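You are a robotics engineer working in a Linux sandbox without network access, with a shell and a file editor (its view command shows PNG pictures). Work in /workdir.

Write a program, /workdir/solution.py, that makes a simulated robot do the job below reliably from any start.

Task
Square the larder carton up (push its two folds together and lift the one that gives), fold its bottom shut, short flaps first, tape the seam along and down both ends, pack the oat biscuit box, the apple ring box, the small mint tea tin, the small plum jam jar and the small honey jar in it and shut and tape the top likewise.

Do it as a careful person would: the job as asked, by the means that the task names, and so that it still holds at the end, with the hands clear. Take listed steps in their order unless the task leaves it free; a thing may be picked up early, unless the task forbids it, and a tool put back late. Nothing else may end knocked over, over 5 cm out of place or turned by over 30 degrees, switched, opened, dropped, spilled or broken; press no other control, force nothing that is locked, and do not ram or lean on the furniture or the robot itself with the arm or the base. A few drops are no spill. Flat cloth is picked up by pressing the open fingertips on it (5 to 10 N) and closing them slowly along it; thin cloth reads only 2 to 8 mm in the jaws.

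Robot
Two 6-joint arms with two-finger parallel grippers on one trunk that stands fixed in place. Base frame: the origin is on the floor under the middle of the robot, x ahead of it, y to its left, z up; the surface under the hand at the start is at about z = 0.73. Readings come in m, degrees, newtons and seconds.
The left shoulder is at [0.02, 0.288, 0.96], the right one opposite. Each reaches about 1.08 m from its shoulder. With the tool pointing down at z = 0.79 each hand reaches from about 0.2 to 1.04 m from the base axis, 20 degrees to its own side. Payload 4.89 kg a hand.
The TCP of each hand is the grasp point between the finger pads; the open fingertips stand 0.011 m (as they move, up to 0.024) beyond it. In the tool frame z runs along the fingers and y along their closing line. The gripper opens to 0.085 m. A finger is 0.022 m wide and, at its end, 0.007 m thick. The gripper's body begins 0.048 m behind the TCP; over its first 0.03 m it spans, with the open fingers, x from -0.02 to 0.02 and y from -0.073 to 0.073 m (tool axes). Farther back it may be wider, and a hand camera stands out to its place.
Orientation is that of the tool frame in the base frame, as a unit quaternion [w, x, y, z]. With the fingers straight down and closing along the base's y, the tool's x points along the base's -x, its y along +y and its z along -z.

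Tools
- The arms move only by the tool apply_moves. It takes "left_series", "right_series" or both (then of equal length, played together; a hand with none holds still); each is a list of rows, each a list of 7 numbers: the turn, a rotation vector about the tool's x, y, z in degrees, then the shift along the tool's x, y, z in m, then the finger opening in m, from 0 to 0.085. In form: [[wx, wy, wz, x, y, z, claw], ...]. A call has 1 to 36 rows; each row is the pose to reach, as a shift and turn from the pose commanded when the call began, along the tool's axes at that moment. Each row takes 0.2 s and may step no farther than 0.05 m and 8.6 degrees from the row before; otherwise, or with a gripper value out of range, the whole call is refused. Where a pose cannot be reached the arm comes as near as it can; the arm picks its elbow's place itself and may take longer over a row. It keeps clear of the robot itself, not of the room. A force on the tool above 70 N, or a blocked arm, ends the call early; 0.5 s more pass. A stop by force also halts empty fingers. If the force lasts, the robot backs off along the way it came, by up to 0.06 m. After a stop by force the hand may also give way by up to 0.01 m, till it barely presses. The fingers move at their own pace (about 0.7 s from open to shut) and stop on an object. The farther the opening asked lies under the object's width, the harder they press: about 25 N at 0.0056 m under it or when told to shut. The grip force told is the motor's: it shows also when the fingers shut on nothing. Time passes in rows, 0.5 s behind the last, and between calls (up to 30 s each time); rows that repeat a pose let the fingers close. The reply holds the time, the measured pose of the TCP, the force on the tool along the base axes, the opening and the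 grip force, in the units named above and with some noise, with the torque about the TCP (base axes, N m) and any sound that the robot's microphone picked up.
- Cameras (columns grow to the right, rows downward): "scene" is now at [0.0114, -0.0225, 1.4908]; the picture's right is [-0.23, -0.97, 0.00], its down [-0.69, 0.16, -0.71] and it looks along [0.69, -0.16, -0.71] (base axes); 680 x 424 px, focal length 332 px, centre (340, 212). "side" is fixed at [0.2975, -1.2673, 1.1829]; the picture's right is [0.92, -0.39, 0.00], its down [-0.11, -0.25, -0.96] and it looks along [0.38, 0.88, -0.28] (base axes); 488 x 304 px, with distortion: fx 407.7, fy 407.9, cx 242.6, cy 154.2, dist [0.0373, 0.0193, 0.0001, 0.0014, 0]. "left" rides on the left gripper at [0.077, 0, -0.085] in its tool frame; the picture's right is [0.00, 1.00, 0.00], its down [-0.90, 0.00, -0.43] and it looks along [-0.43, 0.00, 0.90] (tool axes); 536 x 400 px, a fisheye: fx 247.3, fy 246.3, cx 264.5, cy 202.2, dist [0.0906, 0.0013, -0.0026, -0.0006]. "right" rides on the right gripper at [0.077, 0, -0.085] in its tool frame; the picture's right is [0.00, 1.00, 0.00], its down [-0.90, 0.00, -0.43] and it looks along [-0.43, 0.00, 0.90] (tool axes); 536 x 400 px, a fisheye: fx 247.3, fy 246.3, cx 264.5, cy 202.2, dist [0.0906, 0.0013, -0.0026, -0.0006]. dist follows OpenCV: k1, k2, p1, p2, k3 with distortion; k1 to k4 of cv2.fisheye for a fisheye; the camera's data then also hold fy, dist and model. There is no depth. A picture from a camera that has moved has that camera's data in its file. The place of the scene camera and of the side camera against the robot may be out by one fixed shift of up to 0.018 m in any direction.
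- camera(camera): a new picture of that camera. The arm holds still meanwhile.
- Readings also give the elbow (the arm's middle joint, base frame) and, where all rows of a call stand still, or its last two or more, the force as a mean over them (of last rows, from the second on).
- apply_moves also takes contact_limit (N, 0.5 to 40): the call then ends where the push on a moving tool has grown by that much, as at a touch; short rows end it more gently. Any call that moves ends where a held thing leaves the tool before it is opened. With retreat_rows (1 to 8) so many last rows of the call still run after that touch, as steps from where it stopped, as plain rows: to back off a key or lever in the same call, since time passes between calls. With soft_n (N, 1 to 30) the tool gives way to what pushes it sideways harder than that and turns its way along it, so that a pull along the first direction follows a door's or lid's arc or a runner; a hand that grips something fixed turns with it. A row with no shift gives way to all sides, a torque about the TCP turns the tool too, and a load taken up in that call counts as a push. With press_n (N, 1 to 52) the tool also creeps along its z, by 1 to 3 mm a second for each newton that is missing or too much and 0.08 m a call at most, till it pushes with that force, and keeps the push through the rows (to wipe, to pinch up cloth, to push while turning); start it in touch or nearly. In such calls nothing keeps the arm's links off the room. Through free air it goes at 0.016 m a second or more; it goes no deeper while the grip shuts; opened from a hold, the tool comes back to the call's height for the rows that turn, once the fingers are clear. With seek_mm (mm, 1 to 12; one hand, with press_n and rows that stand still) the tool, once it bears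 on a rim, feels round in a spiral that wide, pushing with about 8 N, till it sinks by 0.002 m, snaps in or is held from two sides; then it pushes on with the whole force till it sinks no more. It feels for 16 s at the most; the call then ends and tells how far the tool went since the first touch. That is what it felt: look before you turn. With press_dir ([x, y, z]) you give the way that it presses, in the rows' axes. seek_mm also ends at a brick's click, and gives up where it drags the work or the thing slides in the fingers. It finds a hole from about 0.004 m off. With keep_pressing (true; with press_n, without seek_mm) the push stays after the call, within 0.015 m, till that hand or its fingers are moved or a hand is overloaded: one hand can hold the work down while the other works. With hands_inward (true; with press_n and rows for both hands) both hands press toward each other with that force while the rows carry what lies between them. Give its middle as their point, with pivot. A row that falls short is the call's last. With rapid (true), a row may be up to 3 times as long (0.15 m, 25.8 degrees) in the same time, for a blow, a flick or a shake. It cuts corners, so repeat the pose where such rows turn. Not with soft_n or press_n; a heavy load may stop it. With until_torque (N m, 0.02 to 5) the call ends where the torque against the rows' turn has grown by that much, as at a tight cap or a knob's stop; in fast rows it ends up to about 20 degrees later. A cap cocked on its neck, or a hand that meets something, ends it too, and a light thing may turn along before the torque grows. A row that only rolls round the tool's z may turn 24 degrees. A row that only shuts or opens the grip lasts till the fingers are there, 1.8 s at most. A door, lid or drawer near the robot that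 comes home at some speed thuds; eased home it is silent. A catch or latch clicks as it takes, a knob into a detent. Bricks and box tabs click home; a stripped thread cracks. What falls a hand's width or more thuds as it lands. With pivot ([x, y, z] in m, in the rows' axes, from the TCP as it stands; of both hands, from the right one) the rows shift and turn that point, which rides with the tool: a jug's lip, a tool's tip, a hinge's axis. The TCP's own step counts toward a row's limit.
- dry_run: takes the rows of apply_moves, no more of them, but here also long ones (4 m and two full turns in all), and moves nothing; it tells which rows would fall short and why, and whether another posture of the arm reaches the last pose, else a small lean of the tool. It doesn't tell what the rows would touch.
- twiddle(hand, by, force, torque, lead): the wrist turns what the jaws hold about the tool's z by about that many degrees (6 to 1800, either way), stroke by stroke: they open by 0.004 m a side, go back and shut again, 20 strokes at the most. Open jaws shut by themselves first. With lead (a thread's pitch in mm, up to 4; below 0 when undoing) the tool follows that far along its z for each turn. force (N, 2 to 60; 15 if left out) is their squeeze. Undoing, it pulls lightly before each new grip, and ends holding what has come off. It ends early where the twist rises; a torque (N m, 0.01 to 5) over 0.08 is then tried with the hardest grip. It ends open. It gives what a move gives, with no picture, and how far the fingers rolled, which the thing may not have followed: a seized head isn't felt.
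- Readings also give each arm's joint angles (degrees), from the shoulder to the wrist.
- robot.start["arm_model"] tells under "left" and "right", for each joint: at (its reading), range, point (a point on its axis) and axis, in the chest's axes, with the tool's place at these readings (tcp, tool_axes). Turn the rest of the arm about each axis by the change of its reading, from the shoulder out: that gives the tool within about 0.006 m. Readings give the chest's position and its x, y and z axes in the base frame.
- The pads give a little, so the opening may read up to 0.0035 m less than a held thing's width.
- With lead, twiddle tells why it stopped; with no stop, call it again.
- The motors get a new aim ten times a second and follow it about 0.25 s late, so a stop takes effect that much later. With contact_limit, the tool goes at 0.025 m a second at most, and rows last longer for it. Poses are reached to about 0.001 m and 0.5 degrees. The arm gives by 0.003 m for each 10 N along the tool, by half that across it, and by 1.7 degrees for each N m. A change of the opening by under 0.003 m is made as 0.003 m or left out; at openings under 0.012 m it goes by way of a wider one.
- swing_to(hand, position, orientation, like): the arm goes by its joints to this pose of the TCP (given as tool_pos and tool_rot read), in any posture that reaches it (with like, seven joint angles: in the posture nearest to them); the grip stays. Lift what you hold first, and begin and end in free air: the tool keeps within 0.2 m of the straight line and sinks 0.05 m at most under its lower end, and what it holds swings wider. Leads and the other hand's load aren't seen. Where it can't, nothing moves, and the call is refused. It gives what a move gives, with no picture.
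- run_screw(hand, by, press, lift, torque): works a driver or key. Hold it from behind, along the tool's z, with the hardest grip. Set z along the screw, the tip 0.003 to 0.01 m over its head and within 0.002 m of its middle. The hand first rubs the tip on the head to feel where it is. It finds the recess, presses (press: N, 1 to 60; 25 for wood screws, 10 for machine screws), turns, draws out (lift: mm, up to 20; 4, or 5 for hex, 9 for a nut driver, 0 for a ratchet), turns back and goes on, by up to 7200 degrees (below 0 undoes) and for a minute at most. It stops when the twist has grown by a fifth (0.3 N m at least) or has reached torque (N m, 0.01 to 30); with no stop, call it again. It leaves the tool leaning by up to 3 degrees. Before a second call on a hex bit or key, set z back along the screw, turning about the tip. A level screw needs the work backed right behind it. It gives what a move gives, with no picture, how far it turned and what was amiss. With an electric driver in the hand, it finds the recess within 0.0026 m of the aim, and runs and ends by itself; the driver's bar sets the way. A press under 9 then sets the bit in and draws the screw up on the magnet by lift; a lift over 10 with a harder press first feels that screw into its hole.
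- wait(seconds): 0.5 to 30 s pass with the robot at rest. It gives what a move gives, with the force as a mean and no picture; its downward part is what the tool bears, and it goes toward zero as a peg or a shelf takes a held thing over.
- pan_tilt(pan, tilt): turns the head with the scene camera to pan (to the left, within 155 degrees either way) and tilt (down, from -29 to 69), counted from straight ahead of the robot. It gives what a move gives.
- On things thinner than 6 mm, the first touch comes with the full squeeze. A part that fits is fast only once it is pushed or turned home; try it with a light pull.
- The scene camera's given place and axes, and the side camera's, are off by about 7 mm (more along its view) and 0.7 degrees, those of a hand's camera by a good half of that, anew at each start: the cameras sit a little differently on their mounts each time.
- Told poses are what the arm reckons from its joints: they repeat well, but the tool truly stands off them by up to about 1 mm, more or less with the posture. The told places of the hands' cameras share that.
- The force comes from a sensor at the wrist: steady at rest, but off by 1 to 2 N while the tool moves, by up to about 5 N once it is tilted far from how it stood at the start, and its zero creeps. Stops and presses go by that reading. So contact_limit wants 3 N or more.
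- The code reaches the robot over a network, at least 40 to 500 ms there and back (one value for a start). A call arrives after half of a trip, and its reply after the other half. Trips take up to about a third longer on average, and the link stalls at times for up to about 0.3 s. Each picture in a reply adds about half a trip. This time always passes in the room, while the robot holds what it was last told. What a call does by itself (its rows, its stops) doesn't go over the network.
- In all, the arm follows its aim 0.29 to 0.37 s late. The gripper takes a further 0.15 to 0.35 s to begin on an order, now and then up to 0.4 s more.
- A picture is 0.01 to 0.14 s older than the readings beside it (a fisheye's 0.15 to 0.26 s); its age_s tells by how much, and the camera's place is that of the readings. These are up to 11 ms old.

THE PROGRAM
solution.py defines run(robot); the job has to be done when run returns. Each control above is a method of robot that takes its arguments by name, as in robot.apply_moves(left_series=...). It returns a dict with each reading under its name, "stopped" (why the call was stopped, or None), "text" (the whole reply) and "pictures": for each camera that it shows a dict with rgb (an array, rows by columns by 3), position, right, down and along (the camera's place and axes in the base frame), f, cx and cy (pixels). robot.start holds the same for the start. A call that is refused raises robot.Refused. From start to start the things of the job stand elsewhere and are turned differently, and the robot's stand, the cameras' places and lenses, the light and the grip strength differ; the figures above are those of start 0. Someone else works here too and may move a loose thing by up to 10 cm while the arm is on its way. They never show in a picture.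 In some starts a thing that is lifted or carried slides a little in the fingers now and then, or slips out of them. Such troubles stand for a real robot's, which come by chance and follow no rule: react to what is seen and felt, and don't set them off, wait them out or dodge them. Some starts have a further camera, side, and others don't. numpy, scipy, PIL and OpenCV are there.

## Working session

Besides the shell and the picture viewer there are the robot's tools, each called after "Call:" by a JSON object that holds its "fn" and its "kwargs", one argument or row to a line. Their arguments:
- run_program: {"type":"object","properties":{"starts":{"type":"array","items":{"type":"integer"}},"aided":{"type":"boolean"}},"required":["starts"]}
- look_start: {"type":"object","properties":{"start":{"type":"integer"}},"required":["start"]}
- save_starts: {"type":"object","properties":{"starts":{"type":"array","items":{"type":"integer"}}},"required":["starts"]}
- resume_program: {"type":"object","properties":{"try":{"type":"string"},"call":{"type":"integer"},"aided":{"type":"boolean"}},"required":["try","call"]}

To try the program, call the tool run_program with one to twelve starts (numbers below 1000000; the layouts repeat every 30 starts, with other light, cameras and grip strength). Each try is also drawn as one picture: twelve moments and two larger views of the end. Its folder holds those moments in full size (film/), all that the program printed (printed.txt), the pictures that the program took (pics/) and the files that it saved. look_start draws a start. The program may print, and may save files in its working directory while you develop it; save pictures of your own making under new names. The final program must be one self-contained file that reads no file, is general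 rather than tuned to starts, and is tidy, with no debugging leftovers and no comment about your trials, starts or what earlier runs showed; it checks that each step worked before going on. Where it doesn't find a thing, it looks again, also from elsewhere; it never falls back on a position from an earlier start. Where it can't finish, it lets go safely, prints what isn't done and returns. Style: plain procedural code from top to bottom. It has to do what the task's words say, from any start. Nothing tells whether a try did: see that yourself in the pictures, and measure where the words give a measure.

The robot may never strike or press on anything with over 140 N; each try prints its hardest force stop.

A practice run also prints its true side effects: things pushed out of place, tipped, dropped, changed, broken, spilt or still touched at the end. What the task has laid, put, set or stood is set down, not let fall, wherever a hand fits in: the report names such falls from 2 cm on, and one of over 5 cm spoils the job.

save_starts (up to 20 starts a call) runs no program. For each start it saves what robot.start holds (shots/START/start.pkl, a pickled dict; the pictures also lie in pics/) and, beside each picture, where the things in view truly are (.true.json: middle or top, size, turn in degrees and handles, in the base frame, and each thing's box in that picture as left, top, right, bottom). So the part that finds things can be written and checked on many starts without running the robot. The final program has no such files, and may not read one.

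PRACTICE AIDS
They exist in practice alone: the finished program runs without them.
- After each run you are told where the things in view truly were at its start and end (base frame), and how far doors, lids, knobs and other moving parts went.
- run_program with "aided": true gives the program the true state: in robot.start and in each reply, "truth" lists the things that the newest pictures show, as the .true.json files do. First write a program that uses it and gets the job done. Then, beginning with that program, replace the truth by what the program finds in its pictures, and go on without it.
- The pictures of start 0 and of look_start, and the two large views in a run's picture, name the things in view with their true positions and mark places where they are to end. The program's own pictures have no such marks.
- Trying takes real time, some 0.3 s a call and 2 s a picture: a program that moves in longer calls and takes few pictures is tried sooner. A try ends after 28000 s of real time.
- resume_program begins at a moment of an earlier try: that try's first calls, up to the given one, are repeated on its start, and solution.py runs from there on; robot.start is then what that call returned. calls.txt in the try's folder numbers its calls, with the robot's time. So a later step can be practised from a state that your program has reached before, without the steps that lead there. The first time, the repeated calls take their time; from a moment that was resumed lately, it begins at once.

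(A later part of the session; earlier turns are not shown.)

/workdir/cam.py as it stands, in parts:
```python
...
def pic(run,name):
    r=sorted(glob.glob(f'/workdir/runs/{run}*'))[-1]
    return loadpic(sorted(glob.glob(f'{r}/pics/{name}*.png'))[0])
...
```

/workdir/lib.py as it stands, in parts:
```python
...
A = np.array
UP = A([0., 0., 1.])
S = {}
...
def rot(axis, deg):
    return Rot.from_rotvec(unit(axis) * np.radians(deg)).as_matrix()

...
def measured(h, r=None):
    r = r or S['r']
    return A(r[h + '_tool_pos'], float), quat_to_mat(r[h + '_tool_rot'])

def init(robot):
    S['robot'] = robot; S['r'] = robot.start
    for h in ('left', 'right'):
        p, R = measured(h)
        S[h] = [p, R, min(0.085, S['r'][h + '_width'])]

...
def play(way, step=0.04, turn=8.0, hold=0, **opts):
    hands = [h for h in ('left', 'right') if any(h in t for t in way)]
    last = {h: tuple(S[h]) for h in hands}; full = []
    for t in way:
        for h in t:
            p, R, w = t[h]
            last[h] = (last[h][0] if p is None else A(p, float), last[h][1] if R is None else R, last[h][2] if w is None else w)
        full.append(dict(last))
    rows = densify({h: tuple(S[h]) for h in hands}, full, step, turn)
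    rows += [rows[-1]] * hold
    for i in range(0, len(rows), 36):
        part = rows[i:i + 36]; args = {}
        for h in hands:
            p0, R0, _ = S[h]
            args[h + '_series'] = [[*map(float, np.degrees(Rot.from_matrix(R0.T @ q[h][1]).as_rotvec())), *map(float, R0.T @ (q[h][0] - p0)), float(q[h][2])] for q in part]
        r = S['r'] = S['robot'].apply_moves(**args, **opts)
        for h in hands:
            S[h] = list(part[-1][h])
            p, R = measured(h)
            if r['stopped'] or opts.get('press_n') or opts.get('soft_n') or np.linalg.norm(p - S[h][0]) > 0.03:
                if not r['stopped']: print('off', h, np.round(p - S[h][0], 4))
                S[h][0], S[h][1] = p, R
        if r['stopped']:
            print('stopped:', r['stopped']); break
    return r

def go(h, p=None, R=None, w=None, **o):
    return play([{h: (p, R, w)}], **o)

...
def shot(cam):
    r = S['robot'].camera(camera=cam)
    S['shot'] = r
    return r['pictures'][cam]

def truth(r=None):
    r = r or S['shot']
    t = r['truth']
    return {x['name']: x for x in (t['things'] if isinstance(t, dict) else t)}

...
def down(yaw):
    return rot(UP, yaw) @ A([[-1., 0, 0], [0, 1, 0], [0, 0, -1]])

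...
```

View /tmp/v.png

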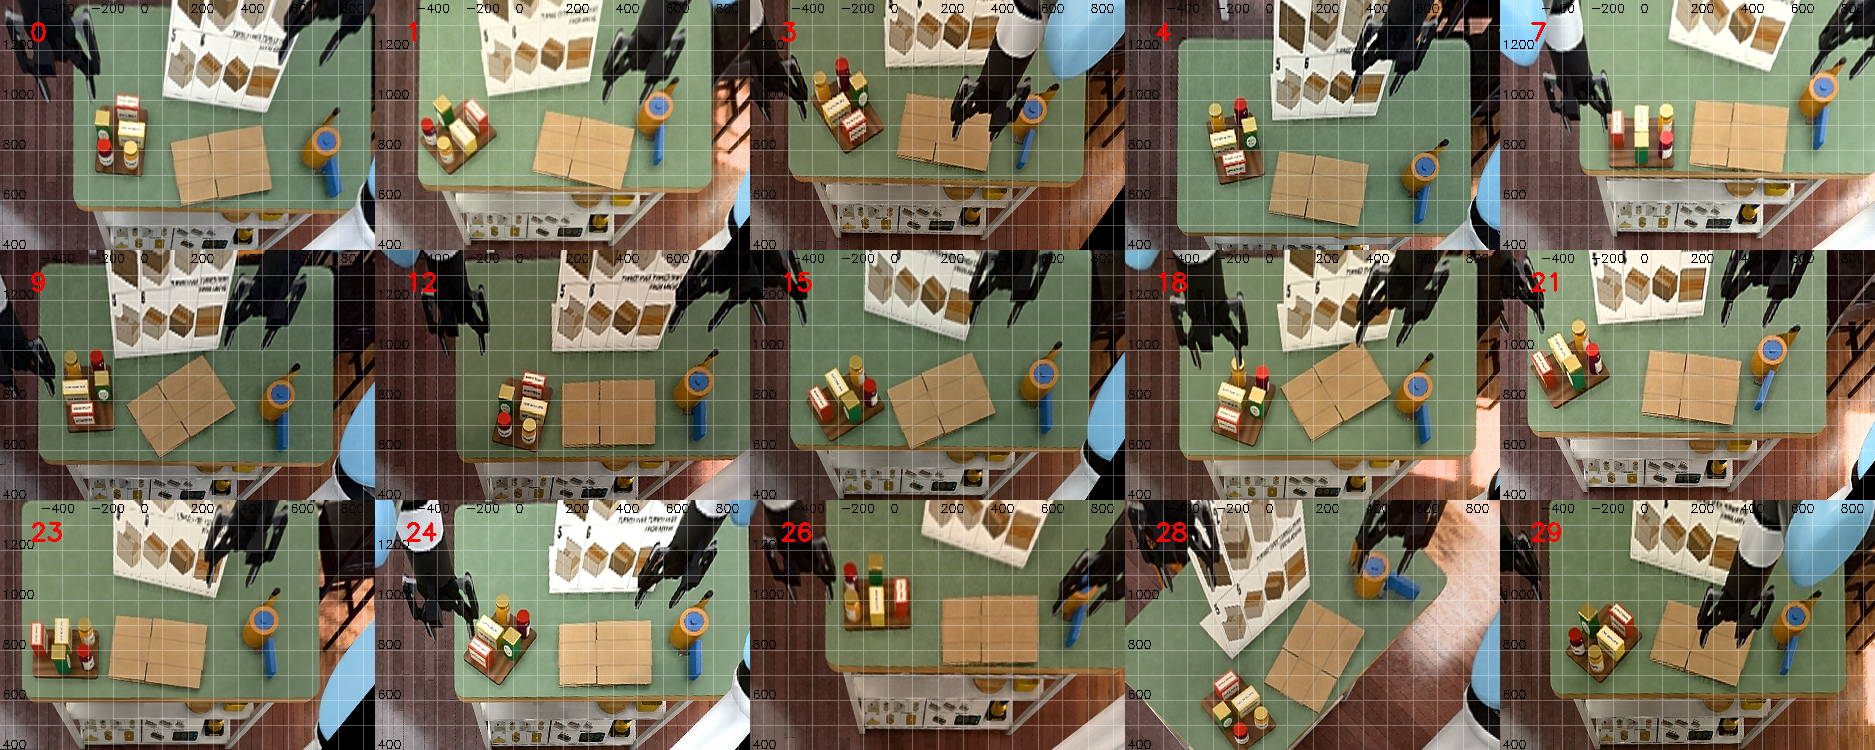

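```bash
cd /workdir && cat >> lib.py <<'E'

def tipz(w):
    return 0.024 - 0.05715 + np.sqrt(0.05715 ** 2 - (w / 2 - 0.0062) ** 2)
def cs(a):
    return np.cos(np.radians(a)), np.sin(np.radians(a))
def rep(tag, *hands):
    r = S['r']; s = f'[{tag}]'
    for h in hands or ('left', 'right'):
        s += f" {h[0]} F={r[h+'_contact_force']} e={np.round((measured(h)[0]-S[h][0])*1000,1).tolist()}"
    print(s, *[l for l in r['text'].split('\n') if 'sound' in l or 'heard' in l])
def hinges(*cams, tag=''):
    T = {}
    for c in cams or ('scene',):
        shot(c); T.update(truth())
    print(f'<{tag}>', ' '.join(f"{''.join(w[0] for w in n.split()[2:])}={t['now']:.0f}" for n, t in sorted(T.items()) if 'now' in t),
          *[(t['centre'], t['yaw'], t['tilt']) for n, t in T.items() if n == 'larder carton'])
    return T
E
sed -i "s/            print('stopped:', r\['stopped'\]); break/            if 'as much as was asked' not in r['stopped']: print('stopped:', r['stopped'])\n            break/" lib.py
cat > solution.py <<'E'
import sys, os
sys.path.insert(0, '/workdir')
from lib import *

def run(robot):
    init(robot)
    O = A([0.740, -0.135, 0.73]); C = rot(UP, -90); ex, ey = C[:, 0], C[:, 1]
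    W = lambda x, y, z: O + C @ A([x, y, z])
    RL = lambda t: rot(ey, -t) @ down(0)
    RR = rot(ey, 30) @ down(0); w = 0.03
    eL = lambda R: 0.0235 * R[:, 2] - 0.007 * R[:, 1]
    eR = tipz(w) * RR[:, 2] - w / 2 * RR[:, 1]
    play([{'left': (W(-0.125, 0, z) - eL(RL(10)), RL(10), 0.0), 'right': (W(0.275, 0, z) - eR, RR, w)} for z in (0.08, 0.012)])
    for h in ('left', 'right'):
        go(h, S[h][0] - UP * 0.02, contact_limit=4, step=0.002); rep('table', h)
        go(h, S[h][0] + UP * 0.001)
    print(S['left'][0] + eL(RL(10)), S['right'][0] + eR)
    go('left', S['left'][0] + ex * 0.016, step=0.004); rep('l in')
    go('right', S['right'][0] - ex * 0.04, step=0.002, contact_limit=6); rep('r in')
    go('right', S['right'][0] - ex * 0.005, step=0.002, hold=2); rep('r in')
    L0 = S['left'][0] + eL(RL(10)); R0 = S['right'][0] + eR
    print(C.T @ (L0 - O), C.T @ (R0 - O))
    dirv = lambda a: cs(a)[0] * ex + cs(a)[1] * UP
    H = L0 + 0.22 * ex; H[2] = 0.732
    def tip(a, d):
        b = max(a, 60)
        return H + 0.15 * dirv(a) - d * dirv(b) + 0.002 * dirv(b - 90)
    bias = R0 - tip(2, 0.002); print('bias', bias)
    def state(a):
        t = np.interp(a, [35, 72], [10, 40]); s = np.interp(a, [15, 72], [0, 0.06]) * ex
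        k = np.interp(a, [12, 25], [1, 0]); d = np.interp(a, [12, 25], [0.002, 0.007])
        return {'left': (L0 + s + UP * 0.014 * (cs(t)[1] - cs(10)[1]) - eL(RL(t)), RL(t), 0), 'right': (tip(a, d) + k * bias + s - eR, RR, w)}
    a0 = 2
    for a in (12, 25, 45, 72):
        play([state(b) for b in np.linspace(a0, a, 8)[1:]], step=0.006, hold=2); a0 = a
        rep(f'a{a}'); hinges()
    H = H + 0.06 * ex
    go('right', S['right'][0] - 0.015 * dirv(72), contact_limit=4, step=0.002); rep('top')
    bias = S['right'][0] + eR - tip(72, 0.007); print('bias', bias)
    def arc(a, b, d):
        play([{'right': (tip(c, d) + bias - eR, RR, w)} for c in np.linspace(a, b, 8)], step=0.006, hold=2); rep(f'a{b}')
    arc(72, 80, 0.010); hinges()
    go('left', S['left'][0] - 0.12 * RL(40)[:, 2]); go('left', S['left'][0] + A([-0.05, 0.05, 0.1]))
    arc(80, 100, 0.010); hinges()
    arc(100, 125, 0.009); hinges()
    go('right', S['right'][0] - UP * 0.03, contact_limit=8, step=0.002); rep('limit'); hinges()
    print('tip', C.T @ (S['right'][0] + eR - H))
    arc(130, 70, -0.005); hinges()
    go('right', S['right'][0] + ex * 0.03 + UP * 0.03); hinges()
E
```

```text
(no output)
```

Call:
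{"fn": "run_program", "kwargs": {
  "starts": [6],
  "aided": true
}}

```text
start 6: the program ran to its end; ended at 58 s after 31 calls; force stops 0; side effects: none; picture: runs/016_start6/film.png
truly, at the start (base frame, m): larder carton middle [0.74, -0.135, 0.732], turned -90.0 degrees; oat biscuit box middle [0.851, 0.246, 0.761], turned 142.0 degrees; larder carton inside top [0.695, -0.135, 0.808], turned -90.0 degrees; apple ring box middle [0.813, 0.161, 0.765], turned 142.0 degrees; small mint tea tin middle [0.933, 0.182, 0.774], turned 142.0 degrees; small plum jam jar middle [0.977, 0.261, 0.771], turned 142.0 degrees; small honey jar middle [0.901, 0.32, 0.771], turned 142.0 degrees; larder carton back bottom flap middle [0.651, -0.285, 0.741], turned to 0.0 degrees (shut 90.0, open 0.0); larder carton right bottom flap middle [0.655, -0.32, 0.734], turned to -0.0 degrees (shut 90.0, open 0.0); larder carton front bottom flap middle [0.651, -0.135, 0.732], turned to 0.0 degrees (shut 90.0, open 0.0); larder carton left bottom flap middle [0.655, -0.1, 0.738], turned to 0.0 degrees (shut 90.0, open 0.0); larder carton back wall middle [0.74, -0.285, 0.741], turned to 178.0 degrees (shut 90.0, open 0.0); larder carton left wall middle [0.74, -0.1, 0.738], turned to 2.0 degrees (shut 90.0, open 0.0); larder carton back top flap middle [0.829, -0.285, 0.741], turned to 0.0 degrees (shut 90.0, open 0.0); larder carton front top flap middle [0.829, -0.135, 0.732], turned to 0.0 degrees (shut 90.0, open 0.0); larder carton left top flap middle [0.825, -0.1, 0.738], turned to 0.0 degrees (shut 90.0, open 0.0)
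truly, at the end (base frame, m): larder carton middle [0.741, -0.107, 0.732], turned -90.0 degrees; oat biscuit box middle [0.853, 0.25, 0.761], turned 143.0 degrees; larder carton inside top [0.696, -0.107, 0.808], turned -90.0 degrees; apple ring box middle [0.816, 0.165, 0.765], turned 143.0 degrees; small mint tea tin middle [0.935, 0.187, 0.774], turned 143.0 degrees; small plum jam jar middle [0.979, 0.267, 0.771], turned 143.0 degrees; small honey jar middle [0.902, 0.325, 0.771], turned 143.0 degrees; larder carton back wall middle [0.739, -0.257, 0.741], turned to 178.0 degrees (shut 90.0, open 0.0); larder carton right bottom flap middle [0.654, -0.292, 0.734], turned to 0.1 degrees (shut 90.0, open 0.0); larder carton back top flap middle [0.828, -0.258, 0.741], turned to 0.4 degrees (shut 90.0, open 0.0); larder carton back bottom flap middle [0.651, -0.256, 0.741], turned to 0.2 degrees (shut 90.0, open 0.0); larder carton left bottom flap middle [0.656, -0.071, 0.739], turned to -1.0 degrees (shut 90.0, open 0.0); larder carton left wall middle [0.741, -0.072, 0.738], turned to 2.0 degrees (shut 90.0, open 0.0); larder carton front bottom flap middle [0.652, -0.107, 0.733], turned to 1.1 degrees (shut 90.0, open 0.0); blue tape gun middle [0.775, -0.535, 0.759], turned 0.0 degrees; larder carton left top flap middle [0.826, -0.073, 0.739], turned to -1.0 degrees (shut 90.0, open 0.0)
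truly, parts that move: larder carton back bottom flap turns from 90 (shut) to 0 (open) degrees: 0 at the start, 0 to 0.2 on the way, 0.2 at the end; larder carton right bottom flap turns from 90 (shut) to 0 (open) degrees: -0 at the start, -0 to 0.1 on the way, 0.1 at the end; larder carton front bottom flap turns from 90 (shut) to 0 (open) degrees: 0 at the start, 0 to 1.1 on the way, 1.1 at the end; larder carton left bottom flap turns from 90 (shut) to 0 (open) degrees: 0 at the start, -1 to 0 on the way, -1 at the end; larder carton back wall turns from 90 (shut) to 0 (open) degrees: 178 at the start, 177.9 to 178 on the way, 178 at the end; larder carton left wall turns from 90 (shut) to 0 (open) degrees: 2 at the start, 2 to 2 on the way, 2 at the end; larder carton back top flap turns from 90 (shut) to 0 (open) degrees: 0 at the start, 0 to 0.4 on the way, 0.4 at the end; larder carton front top flap turns from 90 (shut) to 0 (open) degrees: 0 at the start, -1.1 to 0 on the way, -1.1 at the end
able] r F=[0.0, 0.4, 1.4] e=[0.0, 0.0, 0.0]
[ 0.7392     -0.01027439  0.73317256] [ 0.7403     -0.41033117  0.73290566]
[l in] l F=[0.3, 0.8, 0.4] e=[0.4, -0.3, 0.2] r F=[-0.1, -0.1, -0.2] e=[-0.1, -0.4, 0.2]
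[r in] l F=[0.2, 1.7, -0.3] e=[0.7, 2.2, -0.2] r F=[0.3, -2.3, 0.0] e=[0.0, 0.0, 0.0]
[r in] l F=[0.4, 6.6, 0.3] e=[1.0, 4.1, 0.1] r F=[0.7, -6.7, -0.3] e=[-0.4, -2.0, 0.1]
[-0.10872561 -0.0008      0.00317256] [0.25033117 0.0003     0.00320566]
bias [ 0.0011      0.01158389 -0.00129722]
[a12] l F=[0.3, 7.8, 0.2] e=[1.0, 4.7, 0.3] r F=[0.2, -8.2, 0.4] e=[0.2, -3.1, 0.1]
<> bbf=0 btf=0 bw=178 fbf=0 ftf=0 lbf=0 ltf=0 lw=2 rbf=-0 ([0.74, -0.129, 0.74], -90.0, 4)
[a25] l F=[0.1, 3.8, 0.5] e=[0.4, 3.2, -0.7] r F=[0.2, -2.9, 0.0] e=[0.3, -1.0, -0.2]
<> bbf=0 btf=0 bw=178 fbf=0 ftf=0 lbf=0 ltf=0 lw=2 rbf=-0 ([0.74, -0.14, 0.75], -90.0, 9)
[a45] l F=[0.5, 8.2, -2.9] e=[0.7, 4.6, -1.3] r F=[-0.2, -7.8, 1.9] e=[0.2, -3.4, 1.3]
<> bbf=0 btf=0 bw=178 fbf=0 ftf=0 lbf=0 ltf=0 lw=2 rbf=-0 ([0.74, -0.156, 0.768], -90.0, 19)
[a72] l F=[-1.4, 30.1, -4.3] e=[2.1, 12.9, -1.8] r F=[0.1, -24.9, 14.6] e=[1.2, -10.6, 8.0]
<> bbf=0 btf=0 bw=178 fbf=-0 ftf=-0 lbf=0 ltf=0 lw=2 rbf=-0 ([0.741, -0.167, 0.786], -90.0, 29)
[top] l F=[-0.1, 3.1, -1.0] e=[2.0, 13.2, -1.7] r F=[0.7, -4.9, 3.6] e=[0.0, 0.0, 0.0]
bias [ 0.0015     -0.01236524  0.00852261]
[a80] l F=[-0.9, 13.8, 4.0] e=[3.0, 17.3, 0.8] r F=[0.3, -21.5, 13.5] e=[0.6, -6.7, 5.9]
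<> bbf=0 btf=0 bw=178 fbf=-0 ftf=-0 lbf=0 ltf=0 lw=2 rbf=-0 ([0.742, -0.16, 0.788], -90.0, 31)
[a100] l F=[0.4, 0.3, 0.2] e=[1.4, 6.6, 1.4] r F=[-0.2, -0.9, 2.1] e=[0.1, 1.2, -2.0]
<> bbf=0 btf=0 bw=178 fbf=-0 ftf=-0 lbf=0 ltf=0 lw=2 rbf=-0 ([0.741, -0.098, 0.785], -90.0, 29)
[a125] l F=[0.4, 0.3, 0.2] e=[1.3, 6.6, 1.5] r F=[-0.3, -3.3, 5.5] e=[0.2, 0.9, -0.1]
<> bbf=0 btf=0 bw=178 fbf=-0 ftf=-0 lbf=0 ltf=0 lw=2 rbf=-0 ([0.741, -0.033, 0.779], -90.0, 25)
[limit] l F=[0.5, 0.4, -0.2] e=[1.3, 7.1, 1.4] r F=[-0.4, 0.6, 2.1] e=[0.0, 0.0, 0.0]
<> bbf=0 btf=0 bw=178 fbf=-0 ftf=-1 lbf=0 ltf=0 lw=2 rbf=-0 ([0.741, -0.03, 0.773], -90.0, 22)
tip [-0.06674322  0.0017      0.10950566]
stopped: stopped in row 22 (right hand): the held thing left the tool; the commanded pose is now the measured one
[a70] l F=[0.5, 0.6, 0.1] e=[1.4, 6.6, 1.4] r F=[0.3, -0.6, -0.7] e=[0.0, 0.0, 0.0]
<> bbf=0 btf=0 bw=178 fbf=-0 ftf=-1 lbf=0 ltf=0 lw=2 rbf=-0 ([0.741, -0.101, 0.788], -90.0, 31)
<> bbf=0 btf=0 bw=178 fbf=1 lbf=-1 ltf=-1 lw=2 rbf=0 ([0.741, -0.107, 0.732], -90.0, 0)
```

```bash
cd /workdir
cat > solution.py <<'E'
import sys, os
sys.path.insert(0, '/workdir')
from lib import *

def force(h): return A(S['r'][h + '_contact_force'])
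def run(robot):
    init(robot)
    O = A([0.740, -0.135, 0.73]); C = rot(UP, -90); ex, ey = C[:, 0], C[:, 1]
    W = lambda x, y, z: O + C @ A([x, y, z])
    RL = lambda t: rot(ey, -t) @ down(0)
    RR = rot(ey, 20) @ down(0)
    eL = lambda R: 0.0235 * R[:, 2] - 0.007 * R[:, 1]
    eR = 0.0235 * RR[:, 2] + 0.007 * RR[:, 1]
    play([{'left': (W(-0.125, 0, z) - eL(RL(10)), RL(10), 0.0), 'right': (W(0.275, 0, z + 0.003) - eR, RR, 0)} for z in (0.08, 0.012)])
    for h, up in (('left', 0.0005), ('right', 0.0040)):
        go(h, S[h][0] - UP * 0.02, contact_limit=4, step=0.002)
        go(h, S[h][0] + UP * up)
    go('left', S['left'][0] + ex * 0.016, step=0.004); rep('l in')
    go('right', S['right'][0] - ex * 0.04, step=0.002, contact_limit=6); rep('r in')
    L0 = S['left'][0] + eL(RL(10)); R0 = S['right'][0] + eR
    print(C.T @ (L0 - O), C.T @ (R0 - O))
    dirv = lambda a: cs(a)[0] * ex + cs(a)[1] * UP
    H = R0 - 0.15 * dirv(2)
    def state(a, pre):
        t = np.interp(a, [35, 72], [10, 40]); s = np.interp(a, [15, 72], [0, 0.06]) * ex
        share = np.interp(a, [20, 60], [0.5, 0])
        return {'left': (L0 + s + share * pre * ex + UP * 0.014 * (cs(t)[1] - cs(10)[1]) - eL(RL(t)), RL(t), 0),
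                'right': (H + s + (0.15 - (1 - share) * pre) * dirv(a) - eR, RR, 0)}
    pre = 0.038
    play([state(2, pre)], step=0.003, hold=2); rep('push'); hinges()
    a0 = 2
    for a, want in ((14, 44), (26, 14), (42, 10), (58, 10), (72, 10)):
        give = np.interp(a, [20, 70], [0.00085, 0.0005])
        p1 = pre if a == 14 else pre + (want - force('right') @ dirv(a0)) * give
        play([state(b, p) for b, p in zip(np.linspace(a0, a, 8)[1:], np.linspace(pre, p1, 8)[1:])], step=0.006, hold=2); a0 = a; pre = p1
        rep(f'a{a} {pre:.4f}'); hinges()
    go('left', S['left'][0] - 0.12 * RL(40)[:, 2]); go('left', S['left'][0] + A([-0.05, 0.05, 0.1])); rep('left off'); hinges()
    for a, want in ((88, 10), (104, 6), (120, 4)):
        p1 = pre + (want - force('right') @ dirv(a0)) * 0.0005
        play([{'right': state(b, p)['right']} for b, p in zip(np.linspace(a0, a, 8)[1:], np.linspace(pre, p1, 8)[1:])], step=0.006, hold=2); a0 = a; pre = p1
        rep(f'a{a} {pre:.4f}'); hinges()
    go('right', S['right'][0] + 0.045 * dirv(215), contact_limit=6, step=0.002); rep('limit'); hinges()
    print('tip', C.T @ (S['right'][0] + eR - H))
    play([{'right': state(b, -0.003)['right']} for b in np.linspace(132, 66, 12)], step=0.008, hold=2); rep('back'); hinges()
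    go('right', S['right'][0] + ex * 0.03 + UP * 0.03); hinges()
E
```

```text
(no output)
```

Call:
{"fn": "run_program", "kwargs": {
  "starts": [6],
  "aided": true
}}

```text
start 6: the program ran to its end; ended at 62 s after 35 calls; force stops 0; side effects: none; picture: runs/017_start6/film.png
truly, at the start (base frame, m): larder carton middle [0.74, -0.135, 0.732], turned -90.0 degrees; oat biscuit box middle [0.851, 0.246, 0.761], turned 142.0 degrees; larder carton inside top [0.695, -0.135, 0.808], turned -90.0 degrees; apple ring box middle [0.813, 0.161, 0.765], turned 142.0 degrees; small mint tea tin middle [0.933, 0.182, 0.774], turned 142.0 degrees; small plum jam jar middle [0.977, 0.261, 0.771], turned 142.0 degrees; small honey jar middle [0.901, 0.32, 0.771], turned 142.0 degrees; larder carton back bottom flap middle [0.651, -0.285, 0.741], turned to 0.0 degrees (shut 90.0, open 0.0); larder carton right bottom flap middle [0.655, -0.32, 0.734], turned to -0.0 degrees (shut 90.0, open 0.0); larder carton front bottom flap middle [0.651, -0.135, 0.732], turned to 0.0 degrees (shut 90.0, open 0.0); larder carton left bottom flap middle [0.655, -0.1, 0.738], turned to 0.0 degrees (shut 90.0, open 0.0); larder carton back wall middle [0.74, -0.285, 0.741], turned to 178.0 degrees (shut 90.0, open 0.0); larder carton left wall middle [0.74, -0.1, 0.738], turned to 2.0 degrees (shut 90.0, open 0.0); larder carton back top flap middle [0.829, -0.285, 0.741], turned to 0.0 degrees (shut 90.0, open 0.0); larder carton front top flap middle [0.829, -0.135, 0.732], turned to 0.0 degrees (shut 90.0, open 0.0); larder carton left top flap middle [0.825, -0.1, 0.738], turned to 0.0 degrees (shut 90.0, open 0.0)
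truly, at the end (base frame, m): larder carton middle [0.737, -0.108, 0.732], turned -89.0 degrees; oat biscuit box middle [0.851, 0.246, 0.761], turned 142.0 degrees; larder carton inside top [0.692, -0.109, 0.808], turned -89.0 degrees; apple ring box middle [0.813, 0.161, 0.765], turned 142.0 degrees; small mint tea tin middle [0.933, 0.182, 0.774], turned 142.0 degrees; small plum jam jar middle [0.977, 0.261, 0.771], turned 142.0 degrees; small honey jar middle [0.901, 0.32, 0.771], turned 142.0 degrees; larder carton right wall middle [0.739, -0.289, 0.759], turned to 20.9 degrees (shut 90.0, open 0.0); larder carton back wall middle [0.739, -0.248, 0.789], turned to 159.1 degrees (shut 90.0, open 0.0); larder carton right bottom flap middle [0.654, -0.29, 0.759], turned to -0.1 degrees (shut 90.0, open 0.0); blue tape gun middle [0.775, -0.535, 0.759], turned 0.0 degrees; larder carton back top flap middle [0.828, -0.247, 0.789], turned to 0.0 degrees (shut 90.0, open 0.0); larder carton back bottom flap middle [0.65, -0.249, 0.789], turned to 0.0 degrees (shut 90.0, open 0.0); larder carton left bottom flap middle [0.652, -0.069, 0.762], turned to 0.2 degrees (shut 90.0, open 0.0); larder carton left wall middle [0.737, -0.068, 0.762], turned to 20.9 degrees (shut 90.0, open 0.0); larder carton left top flap middle [0.822, -0.067, 0.762], turned to 0.2 degrees (shut 90.0, open 0.0)
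truly, parts that move: larder carton back bottom flap turns from 90 (shut) to 0 (open) degrees: 0 at the start, 0 to 0 on the way, 0 at the end; larder carton right bottom flap turns from 90 (shut) to 0 (open) degrees: -0 at the start, -0.1 to -0 on the way, -0.1 at the end; larder carton front bottom flap turns from 90 (shut) to 0 (open) degrees: 0 at the start, 0 to 0 on the way, 0 at the end; larder carton left bottom flap turns from 90 (shut) to 0 (open) degrees: 0 at the start, 0 to 0.2 on the way, 0.2 at the end; larder carton back wall turns from 90 (shut) to 0 (open) degrees: 178 at the start, 107.9 to 178 on the way, 159.1 at the end; larder carton left wall turns from 90 (shut) to 0 (open) degrees: 2 at the start, 2 to 72.2 on the way, 20.9 at the end; larder carton back top flap turns from 90 (shut) to 0 (open) degrees: 0 at the start, 0 to 0 on the way, 0 at the end; larder carton front top flap turns from 90 (shut) to 0 (open) degrees: 0 at the start, 0 to 0 on the way, 0 at the end
F=[0.3, 1.6, 0.0] e=[0.7, 1.5, 0.1] r F=[0.1, -1.6, -0.3] e=[0.0, 0.0, 0.0]
[-0.10902561 -0.0006      0.00267256] [0.25468468 0.0006     0.00711136]
[push] l F=[-2.5, 42.6, 7.4] e=[3.5, 17.7, 1.2] r F=[-0.2, -42.2, 1.0] e=[0.3, -16.0, 3.3]
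<> btf=0 bw=177 fbf=0 ftf=0 lbf=0 ltf=0 lw=3 rbf=-0 ([0.742, -0.132, 0.732], -90.0, 0)
[a14 0.0380] l F=[-1.8, 43.0, 6.7] e=[3.7, 17.9, 1.2] r F=[-0.6, -40.2, 8.3] e=[0.8, -15.2, 6.3]
<> btf=0 bw=166 fbf=0 ftf=0 lbf=0 ltf=0 lw=14 rbf=-0 ([0.743, -0.132, 0.732], -90.0, 0)
[a26 0.0162] l F=[1.6, 18.3, 5.4] e=[3.1, 8.9, 1.6] r F=[0.3, -14.4, 4.3] e=[-0.1, -5.6, 3.0]
<> bbf=0 btf=0 bw=155 fbf=0 ftf=0 lbf=0 ltf=0 lw=25 rbf=-0 ([0.742, -0.142, 0.732], -90.0, 0)
[a42 0.0128] l F=[0.0, 16.9, 3.3] e=[2.0, 8.2, 0.8] r F=[0.4, -14.2, 7.7] e=[0.1, -5.3, 5.3]
<> bbf=0 btf=0 bw=139 fbf=0 ftf=0 lbf=0 ltf=0 lw=41 rbf=-0 ([0.741, -0.157, 0.732], -90.0, 0)
[a58 0.0095] l F=[0.2, 13.9, -0.6] e=[1.7, 7.7, -1.3] r F=[-0.5, -9.2, 10.2] e=[0.2, -4.5, 5.8]
<> bbf=0 btf=0 bw=124 fbf=0 lbf=0 ltf=0 lw=56 rbf=-0 rw=56 ([0.741, -0.173, 0.732], -90.0, 0)
[a72 0.0077] l F=[0.6, 10.6, -1.3] e=[1.3, 6.2, -1.3] r F=[1.1, -7.1, 11.7] e=[0.2, -3.2, 7.0]
<> bbf=0 btf=0 bw=108 fbf=0 lbf=0 ltf=0 lw=72 rbf=-0 rw=72 ([0.741, -0.19, 0.733], -90.0, 1)
[left off] l F=[0.5, 0.3, -0.2] e=[0.9, 0.7, 0.1] r F=[-0.3, -0.7, 0.4] e=[-0.9, -0.6, 0.5]
<> bbf=0 btf=0 bw=159 fbf=0 lbf=0 ltf=0 lw=21 rbf=-0 ([0.737, -0.108, 0.732], -89.0, 0)
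[a88 0.0124] l F=[0.8, 0.3, 0.1] e=[1.1, 0.6, 0.1] r F=[-0.2, -0.6, 0.2] e=[-1.4, -1.0, 1.1]
<> bbf=0 btf=0 bw=159 fbf=0 lbf=0 ltf=0 lw=21 rbf=-0 ([0.737, -0.108, 0.732], -89.0, 0)
[a104 0.0153] l F=[1.1, 0.3, 0.3] e=[1.1, 0.6, 0.1] r F=[0.1, -0.5, 0.4] e=[-0.5, -0.6, 1.1]
<> bbf=0 btf=0 bw=159 fbf=0 ftf=0 lbf=0 ltf=0 lw=21 rbf=-0 ([0.737, -0.108, 0.732], -89.0, 0)
[a120 0.0172] l F=[0.9, 0.3, -0.2] e=[1.1, 0.6, 0.1] r F=[0.5, -0.8, 0.1] e=[-0.4, -0.5, 1.4]
<> bbf=0 btf=0 bw=159 fbf=0 ftf=0 lbf=0 ltf=0 lw=21 rbf=-0 ([0.737, -0.108, 0.732], -89.0, 0)
[limit] l F=[0.7, 0.4, -0.1] e=[1.1, 0.6, 0.1] r F=[0.0, -1.2, -0.1] e=[-0.7, -0.7, 1.6]
<> bbf=0 btf=0 bw=159 fbf=0 ftf=0 lbf=0 ltf=0 lw=21 rbf=-0 ([0.737, -0.108, 0.732], -89.0, 0)
tip [-4.32738120e-02  9.60871648e-18  8.92179666e-02]
[back] l F=[0.9, 0.5, 0.2] e=[1.1, 0.6, 0.1] r F=[0.3, -0.3, 0.8] e=[-0.8, -0.4, 0.4]
<> bbf=0 btf=0 bw=159 fbf=0 lbf=0 ltf=0 lw=21 rbf=-0 ([0.737, -0.108, 0.732], -89.0, 0)
<> bbf=0 btf=0 bw=159 fbf=0 lbf=0 ltf=0 lw=21 rbf=-0 ([0.737, -0.108, 0.732], -89.0, 0)
```

```bash
cd /workdir && cat > solution.py <<'E'
import sys, os
sys.path.insert(0, '/workdir')
from lib import *

def force(h): return A(S['r'][h + '_contact_force'])
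def run(robot):
    init(robot)
    O = A([0.740, -0.135, 0.73]); C = rot(UP, -90); ex, ey = C[:, 0], C[:, 1]
    W = lambda x, y, z: O + C @ A([x, y, z])
    RL = lambda t: rot(ey, -t) @ down(0)
    RR = rot(ey, 20) @ down(0)
    eL = lambda R: 0.0235 * R[:, 2] - 0.007 * R[:, 1]
    eR = 0.0235 * RR[:, 2] + 0.007 * RR[:, 1]
    play([{'left': (W(-0.125, 0, z) - eL(RL(10)), RL(10), 0.0), 'right': (W(0.275, 0, z + 0.003) - eR, RR, 0)} for z in (0.08, 0.012)])
    for h, up in (('left', 0.0005), ('right', 0.0040)):
        go(h, S[h][0] - UP * 0.02, contact_limit=4, step=0.002)
        go(h, S[h][0] + UP * up)
    go('left', S['left'][0] + ex * 0.016, step=0.004)
    go('right', S['right'][0] - ex * 0.04, step=0.002, contact_limit=6)
    L0 = S['left'][0] + eL(RL(10)); R0 = S['right'][0] + eR
    dirv = lambda a: cs(a)[0] * ex + cs(a)[1] * UP
    H = R0 - 0.15 * dirv(2)
    def state(a, pre):
        t = np.interp(a, [35, 85], [10, 45]); s = np.interp(a, [15, 72], [0, 0.06]) * ex
        share = np.interp(a, [20, 60], [0.5, 0])
        return {'left': (L0 + s + share * pre * ex + UP * 0.014 * (cs(t)[1] - cs(10)[1]) - eL(RL(t)), RL(t), 0),
                'right': (H + s + (0.15 - (1 - share) * pre) * dirv(a) - eR, RR, 0)}
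    pre = 0.038
    play([state(2, pre)], step=0.003, hold=2); rep('push')
    a0 = 2
    for a, want in ((14, 44), (26, 14), (48, 10), (70, 10), (92, 10)):
        give = np.interp(a, [20, 70], [0.00085, 0.0005])
        p1 = pre if a == 14 else pre + (want - force('right') @ dirv(a0)) * give
        play([state(b, p) for b, p in zip(np.linspace(a0, a, 8)[1:], np.linspace(pre, p1, 8)[1:])], step=0.006, hold=2); a0 = a; pre = p1
        rep(f'a{a} {pre:.4f}')
    hinges()
    go('left', S['left'][0] - 0.12 * RL(45)[:, 2]); go('left', S['left'][0] + A([-0.05, 0.05, 0.1])); rep('left off'); hinges()
    for a, want in ((104, 8), (118, 5)):
        p1 = pre + (want - force('right') @ dirv(a0)) * 0.0005
        play([{'right': state(b, p)['right']} for b, p in zip(np.linspace(a0, a, 8)[1:], np.linspace(pre, p1, 8)[1:])], step=0.006, hold=2); a0 = a; pre = p1
        rep(f'a{a} {pre:.4f}'); hinges()
    go('right', S['right'][0] + 0.045 * dirv(220), contact_limit=6, step=0.002); rep('limit'); hinges()
    print('tip', C.T @ (S['right'][0] + eR - H))
    play([{'right': state(b, 0)['right']} for b in np.linspace(132, 66, 12)], step=0.008, hold=2); rep('back'); hinges()
    go('right', S['right'][0] + ex * 0.03 + UP * 0.03); hinges()
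E
```

```text
(no output)
```

Call:
{"fn": "run_program", "kwargs": {
  "starts": [6],
  "aided": true
}}

```text
start 6: the program ran to its end; ended at 57 s after 27 calls; force stops 0; side effects: none; picture: runs/018_start6/film.png
truly, at the start (base frame, m): larder carton middle [0.74, -0.135, 0.732], turned -90.0 degrees; oat biscuit box middle [0.851, 0.246, 0.761], turned 142.0 degrees; larder carton inside top [0.695, -0.135, 0.808], turned -90.0 degrees; apple ring box middle [0.813, 0.161, 0.765], turned 142.0 degrees; small mint tea tin middle [0.933, 0.182, 0.774], turned 142.0 degrees; small plum jam jar middle [0.977, 0.261, 0.771], turned 142.0 degrees; small honey jar middle [0.901, 0.32, 0.771], turned 142.0 degrees; larder carton back bottom flap middle [0.651, -0.285, 0.741], turned to 0.0 degrees (shut 90.0, open 0.0); larder carton right bottom flap middle [0.655, -0.32, 0.734], turned to -0.0 degrees (shut 90.0, open 0.0); larder carton front bottom flap middle [0.651, -0.135, 0.732], turned to 0.0 degrees (shut 90.0, open 0.0); larder carton left bottom flap middle [0.655, -0.1, 0.738], turned to 0.0 degrees (shut 90.0, open 0.0); larder carton back wall middle [0.74, -0.285, 0.741], turned to 178.0 degrees (shut 90.0, open 0.0); larder carton left wall middle [0.74, -0.1, 0.738], turned to 2.0 degrees (shut 90.0, open 0.0); larder carton back top flap middle [0.829, -0.285, 0.741], turned to 0.0 degrees (shut 90.0, open 0.0); larder carton front top flap middle [0.829, -0.135, 0.732], turned to 0.0 degrees (shut 90.0, open 0.0); larder carton left top flap middle [0.825, -0.1, 0.738], turned to 0.0 degrees (shut 90.0, open 0.0)
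truly, at the end (base frame, m): larder carton middle [0.74, -0.111, 0.732], turned -90.0 degrees; oat biscuit box middle [0.851, 0.246, 0.761], turned 142.0 degrees; larder carton inside top [0.695, -0.111, 0.808], turned -90.0 degrees; apple ring box middle [0.813, 0.161, 0.765], turned 142.0 degrees; small mint tea tin middle [0.933, 0.182, 0.774], turned 142.0 degrees; small plum jam jar middle [0.977, 0.261, 0.771], turned 142.0 degrees; small honey jar middle [0.901, 0.32, 0.771], turned 142.0 degrees; larder carton right wall middle [0.74, -0.284, 0.775], turned to 34.5 degrees (shut 90.0, open 0.0); larder carton back wall middle [0.74, -0.235, 0.821], turned to 145.5 degrees (shut 90.0, open 0.0); larder carton right bottom flap middle [0.655, -0.284, 0.775], turned to -0.0 degrees (shut 90.0, open 0.0); larder carton left bottom flap middle [0.655, -0.062, 0.778], turned to -0.0 degrees (shut 90.0, open 0.0); larder carton back top flap middle [0.829, -0.235, 0.821], turned to 0.0 degrees (shut 90.0, open 0.0); larder carton back bottom flap middle [0.651, -0.235, 0.821], turned to 0.0 degrees (shut 90.0, open 0.0); larder carton left wall middle [0.74, -0.062, 0.778], turned to 34.5 degrees (shut 90.0, open 0.0); blue tape gun middle [0.775, -0.535, 0.759], turned 0.0 degrees; larder carton left top flap middle [0.825, -0.062, 0.778], turned to -0.0 degrees (shut 90.0, open 0.0)
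truly, parts that move: larder carton back bottom flap turns from 90 (shut) to 0 (open) degrees: 0 at the start, 0 to 0 on the way, 0 at the end; larder carton right bottom flap turns from 90 (shut) to 0 (open) degrees: -0 at the start, -0 to -0 on the way, -0 at the end; larder carton front bottom flap turns from 90 (shut) to 0 (open) degrees: 0 at the start, 0 to 0 on the way, 0 at the end; larder carton left bottom flap turns from 90 (shut) to 0 (open) degrees: 0 at the start, 0 to 0 on the way, -0 at the end; larder carton back wall turns from 90 (shut) to 0 (open) degrees: 178 at the start, 84.5 to 178 on the way, 145.5 at the end; larder carton left wall turns from 90 (shut) to 0 (open) degrees: 2 at the start, 2 to 95.5 on the way, 34.5 at the end; larder carton back top flap turns from 90 (shut) to 0 (open) degrees: 0 at the start, 0 to 0 on the way, 0 at the end; larder carton front top flap turns from 90 (shut) to 0 (open) degrees: 0 at the start, 0 to 0 on the way, 0 at the end
[push] l F=[-2.5, 43.2, 6.9] e=[2.7, 17.6, 1.3] r F=[0.1, -41.8, 0.8] e=[0.6, -16.0, 3.3]
[a14 0.0380] l F=[-1.5, 44.0, 6.7] e=[2.8, 17.9, 1.3] r F=[-0.5, -41.8, 7.9] e=[0.8, -15.4, 6.2]
[a26 0.0150] l F=[0.3, 18.7, 4.7] e=[2.0, 9.2, 1.4] r F=[0.8, -14.3, 4.7] e=[0.6, -5.2, 3.5]
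[a48 0.0118] l F=[1.8, 16.7, 1.9] e=[1.2, 8.6, 0.1] r F=[0.4, -13.1, 8.6] e=[0.7, -5.2, 5.3]
[a70 0.0092] l F=[0.3, 14.7, -1.4] e=[0.6, 7.6, -0.7] r F=[0.8, -8.5, 15.2] e=[0.3, -3.4, 7.4]
[a92 0.0056] l F=[0.5, 2.7, -0.5] e=[0.0, 2.3, -0.1] r F=[-0.1, -2.1, 1.1] e=[-1.0, -0.2, 0.7]
<> bbf=0 btf=0 bw=84 fbf=0 lbf=-0 ltf=-0 lw=96 rbf=0 rw=96 ([0.74, -0.197, 0.732], -90.0, 0)
[left off] l F=[0.7, -0.3, -0.2] e=[0.0, 1.3, 0.5] r F=[0.3, -0.7, 0.4] e=[-0.7, 0.4, -0.1]
<> bbf=0 btf=0 bw=142 ftf=0 lbf=-0 ltf=-0 lw=38 rbf=-0 ([0.74, -0.111, 0.732], -90.0, 0)
[a104 0.0094] l F=[1.0, -0.1, -0.4] e=[0.1, 1.0, 0.6] r F=[0.1, -0.3, 0.8] e=[-0.8, -0.2, 0.0]
<> bbf=0 btf=0 bw=142 fbf=0 ftf=0 lbf=-0 ltf=-0 lw=38 rbf=-0 ([0.74, -0.111, 0.732], -90.0, 0)
[a118 0.0116] l F=[1.0, 0.1, -0.4] e=[0.1, 1.0, 0.6] r F=[0.3, -0.4, 0.7] e=[-0.7, 0.4, 0.1]
<> bbf=0 btf=0 bw=142 fbf=0 ftf=0 lbf=-0 ltf=-0 lw=38 rbf=-0 ([0.74, -0.111, 0.732], -90.0, 0)
[limit] l F=[0.9, 0.2, -0.3] e=[0.1, 1.0, 0.6] r F=[0.1, -0.7, 0.6] e=[-0.7, 0.0, 0.2]
<> bbf=0 btf=0 bw=146 fbf=0 ftf=0 lbf=-0 ltf=-0 lw=34 rbf=-0 ([0.74, -0.111, 0.732], -90.0, 0)
tip [-3.94607746e-02  8.76205210e-18  9.33006660e-02]
[back] l F=[0.6, 0.1, -0.2] e=[0.1, 1.0, 0.6] r F=[0.5, 0.4, 1.2] e=[-0.4, -0.1, -0.1]
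<> bbf=0 btf=0 bw=146 fbf=0 lbf=-0 ltf=-0 lw=34 rbf=-0 ([0.74, -0.111, 0.732], -90.0, 0)
<> bbf=0 btf=0 bw=146 fbf=0 lbf=-0 ltf=-0 lw=34 rbf=-0 ([0.74, -0.111, 0.732], -90.0, 0)
```

```bash
cd /workdir && cat > solution.py <<'E'
import sys, os
sys.path.insert(0, '/workdir')
from lib import *

def force(h): return A(S['r'][h + '_contact_force'])
def run(robot):
    init(robot)
    O = A([0.740, -0.135, 0.73]); C = rot(UP, -90); ex, ey = C[:, 0], C[:, 1]
    W = lambda x, y, z: O + C @ A([x, y, z])
    RL = lambda t: rot(ey, -t) @ down(0)
    RR = rot(ey, 30) @ down(0); w = 0.028
    eL = lambda R: 0.0235 * R[:, 2] - 0.007 * R[:, 1]
    eR = tipz(w) * RR[:, 2] - w / 2 * RR[:, 1]
    play([{'left': (W(-0.125, 0, z) - eL(RL(10)), RL(10), 0.0), 'right': (W(0.275, 0, z + 0.003) - eR, RR, w)} for z in (0.08, 0.012)])
    for h, up in (('left', 0.0005), ('right', 0.001)):
        go(h, S[h][0] - UP * 0.02, contact_limit=4, step=0.002)
        go(h, S[h][0] + UP * up)
    go('left', S['left'][0] + ex * 0.016, step=0.004)
    go('right', S['right'][0] - ex * 0.04, step=0.002, contact_limit=6)
    L0 = S['left'][0] + eL(RL(10)); R0 = S['right'][0] + eR
    print(C.T @ (L0 - O), C.T @ (R0 - O))
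    dirv = lambda a: cs(a)[0] * ex + cs(a)[1] * UP
    H = R0 - 0.15 * dirv(2)
    def state(a, pre):
        t = np.interp(a, [35, 85], [10, 45]); s = np.interp(a, [15, 72], [0, 0.06]) * ex
        share = np.interp(a, [20, 60], [0.5, 0]); b = max(a, 60)
        seat = np.interp(a, [10, 24], [0, 0.005]) * dirv(b) / cs(b)[1]
        return {'left': (L0 + s + share * pre * ex + UP * 0.014 * (cs(t)[1] - cs(10)[1]) - eL(RL(t)), RL(t), 0),
                'right': (H + s + (0.15 - (1 - share) * pre) * dirv(a) - seat - eR, RR, w)}
    pre = 0.038
    play([state(2, pre)], step=0.003, hold=2); rep('push'); print(S['r']['right_width'])
    a0 = 2
    for a, want in ((10, 44), (24, 16), (46, 10), (70, 10), (90, 15)):
        give = np.interp(a, [20, 70], [0.00085, 0.0005])
        p1 = pre if a == 10 else pre + (want - force('right') @ dirv(a0)) * give
        play([state(b, p) for b, p in zip(np.linspace(a0, a, 8)[1:], np.linspace(pre, p1, 8)[1:])], step=0.006, hold=2); a0 = a; pre = p1
        rep(f'a{a} {pre:.4f}'); hinges()
    go('left', S['left'][0] - 0.12 * RL(45)[:, 2]); go('left', S['left'][0] + A([-0.05, 0.05, 0.1])); rep('left off'); hinges()
    for a, want in ((104, 12), (118, 6)):
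        p1 = pre + (want - force('right') @ dirv(a0)) * 0.0005
        play([{'right': state(b, p)['right']} for b, p in zip(np.linspace(a0, a, 8)[1:], np.linspace(pre, p1, 8)[1:])], step=0.006, hold=2); a0 = a; pre = p1
        rep(f'a{a} {pre:.4f}'); hinges()
    go('right', S['right'][0] + 0.045 * dirv(220), contact_limit=8, step=0.002); rep('limit'); hinges()
    print('tip', C.T @ (S['right'][0] + eR - H))
    play([{'right': state(b, 0)['right']} for b in np.linspace(132, 66, 12)], step=0.008, hold=2); rep('back'); hinges()
    go('right', S['right'][0] + ex * 0.03 + UP * 0.05); hinges()
E
```

```text
(no output)
```

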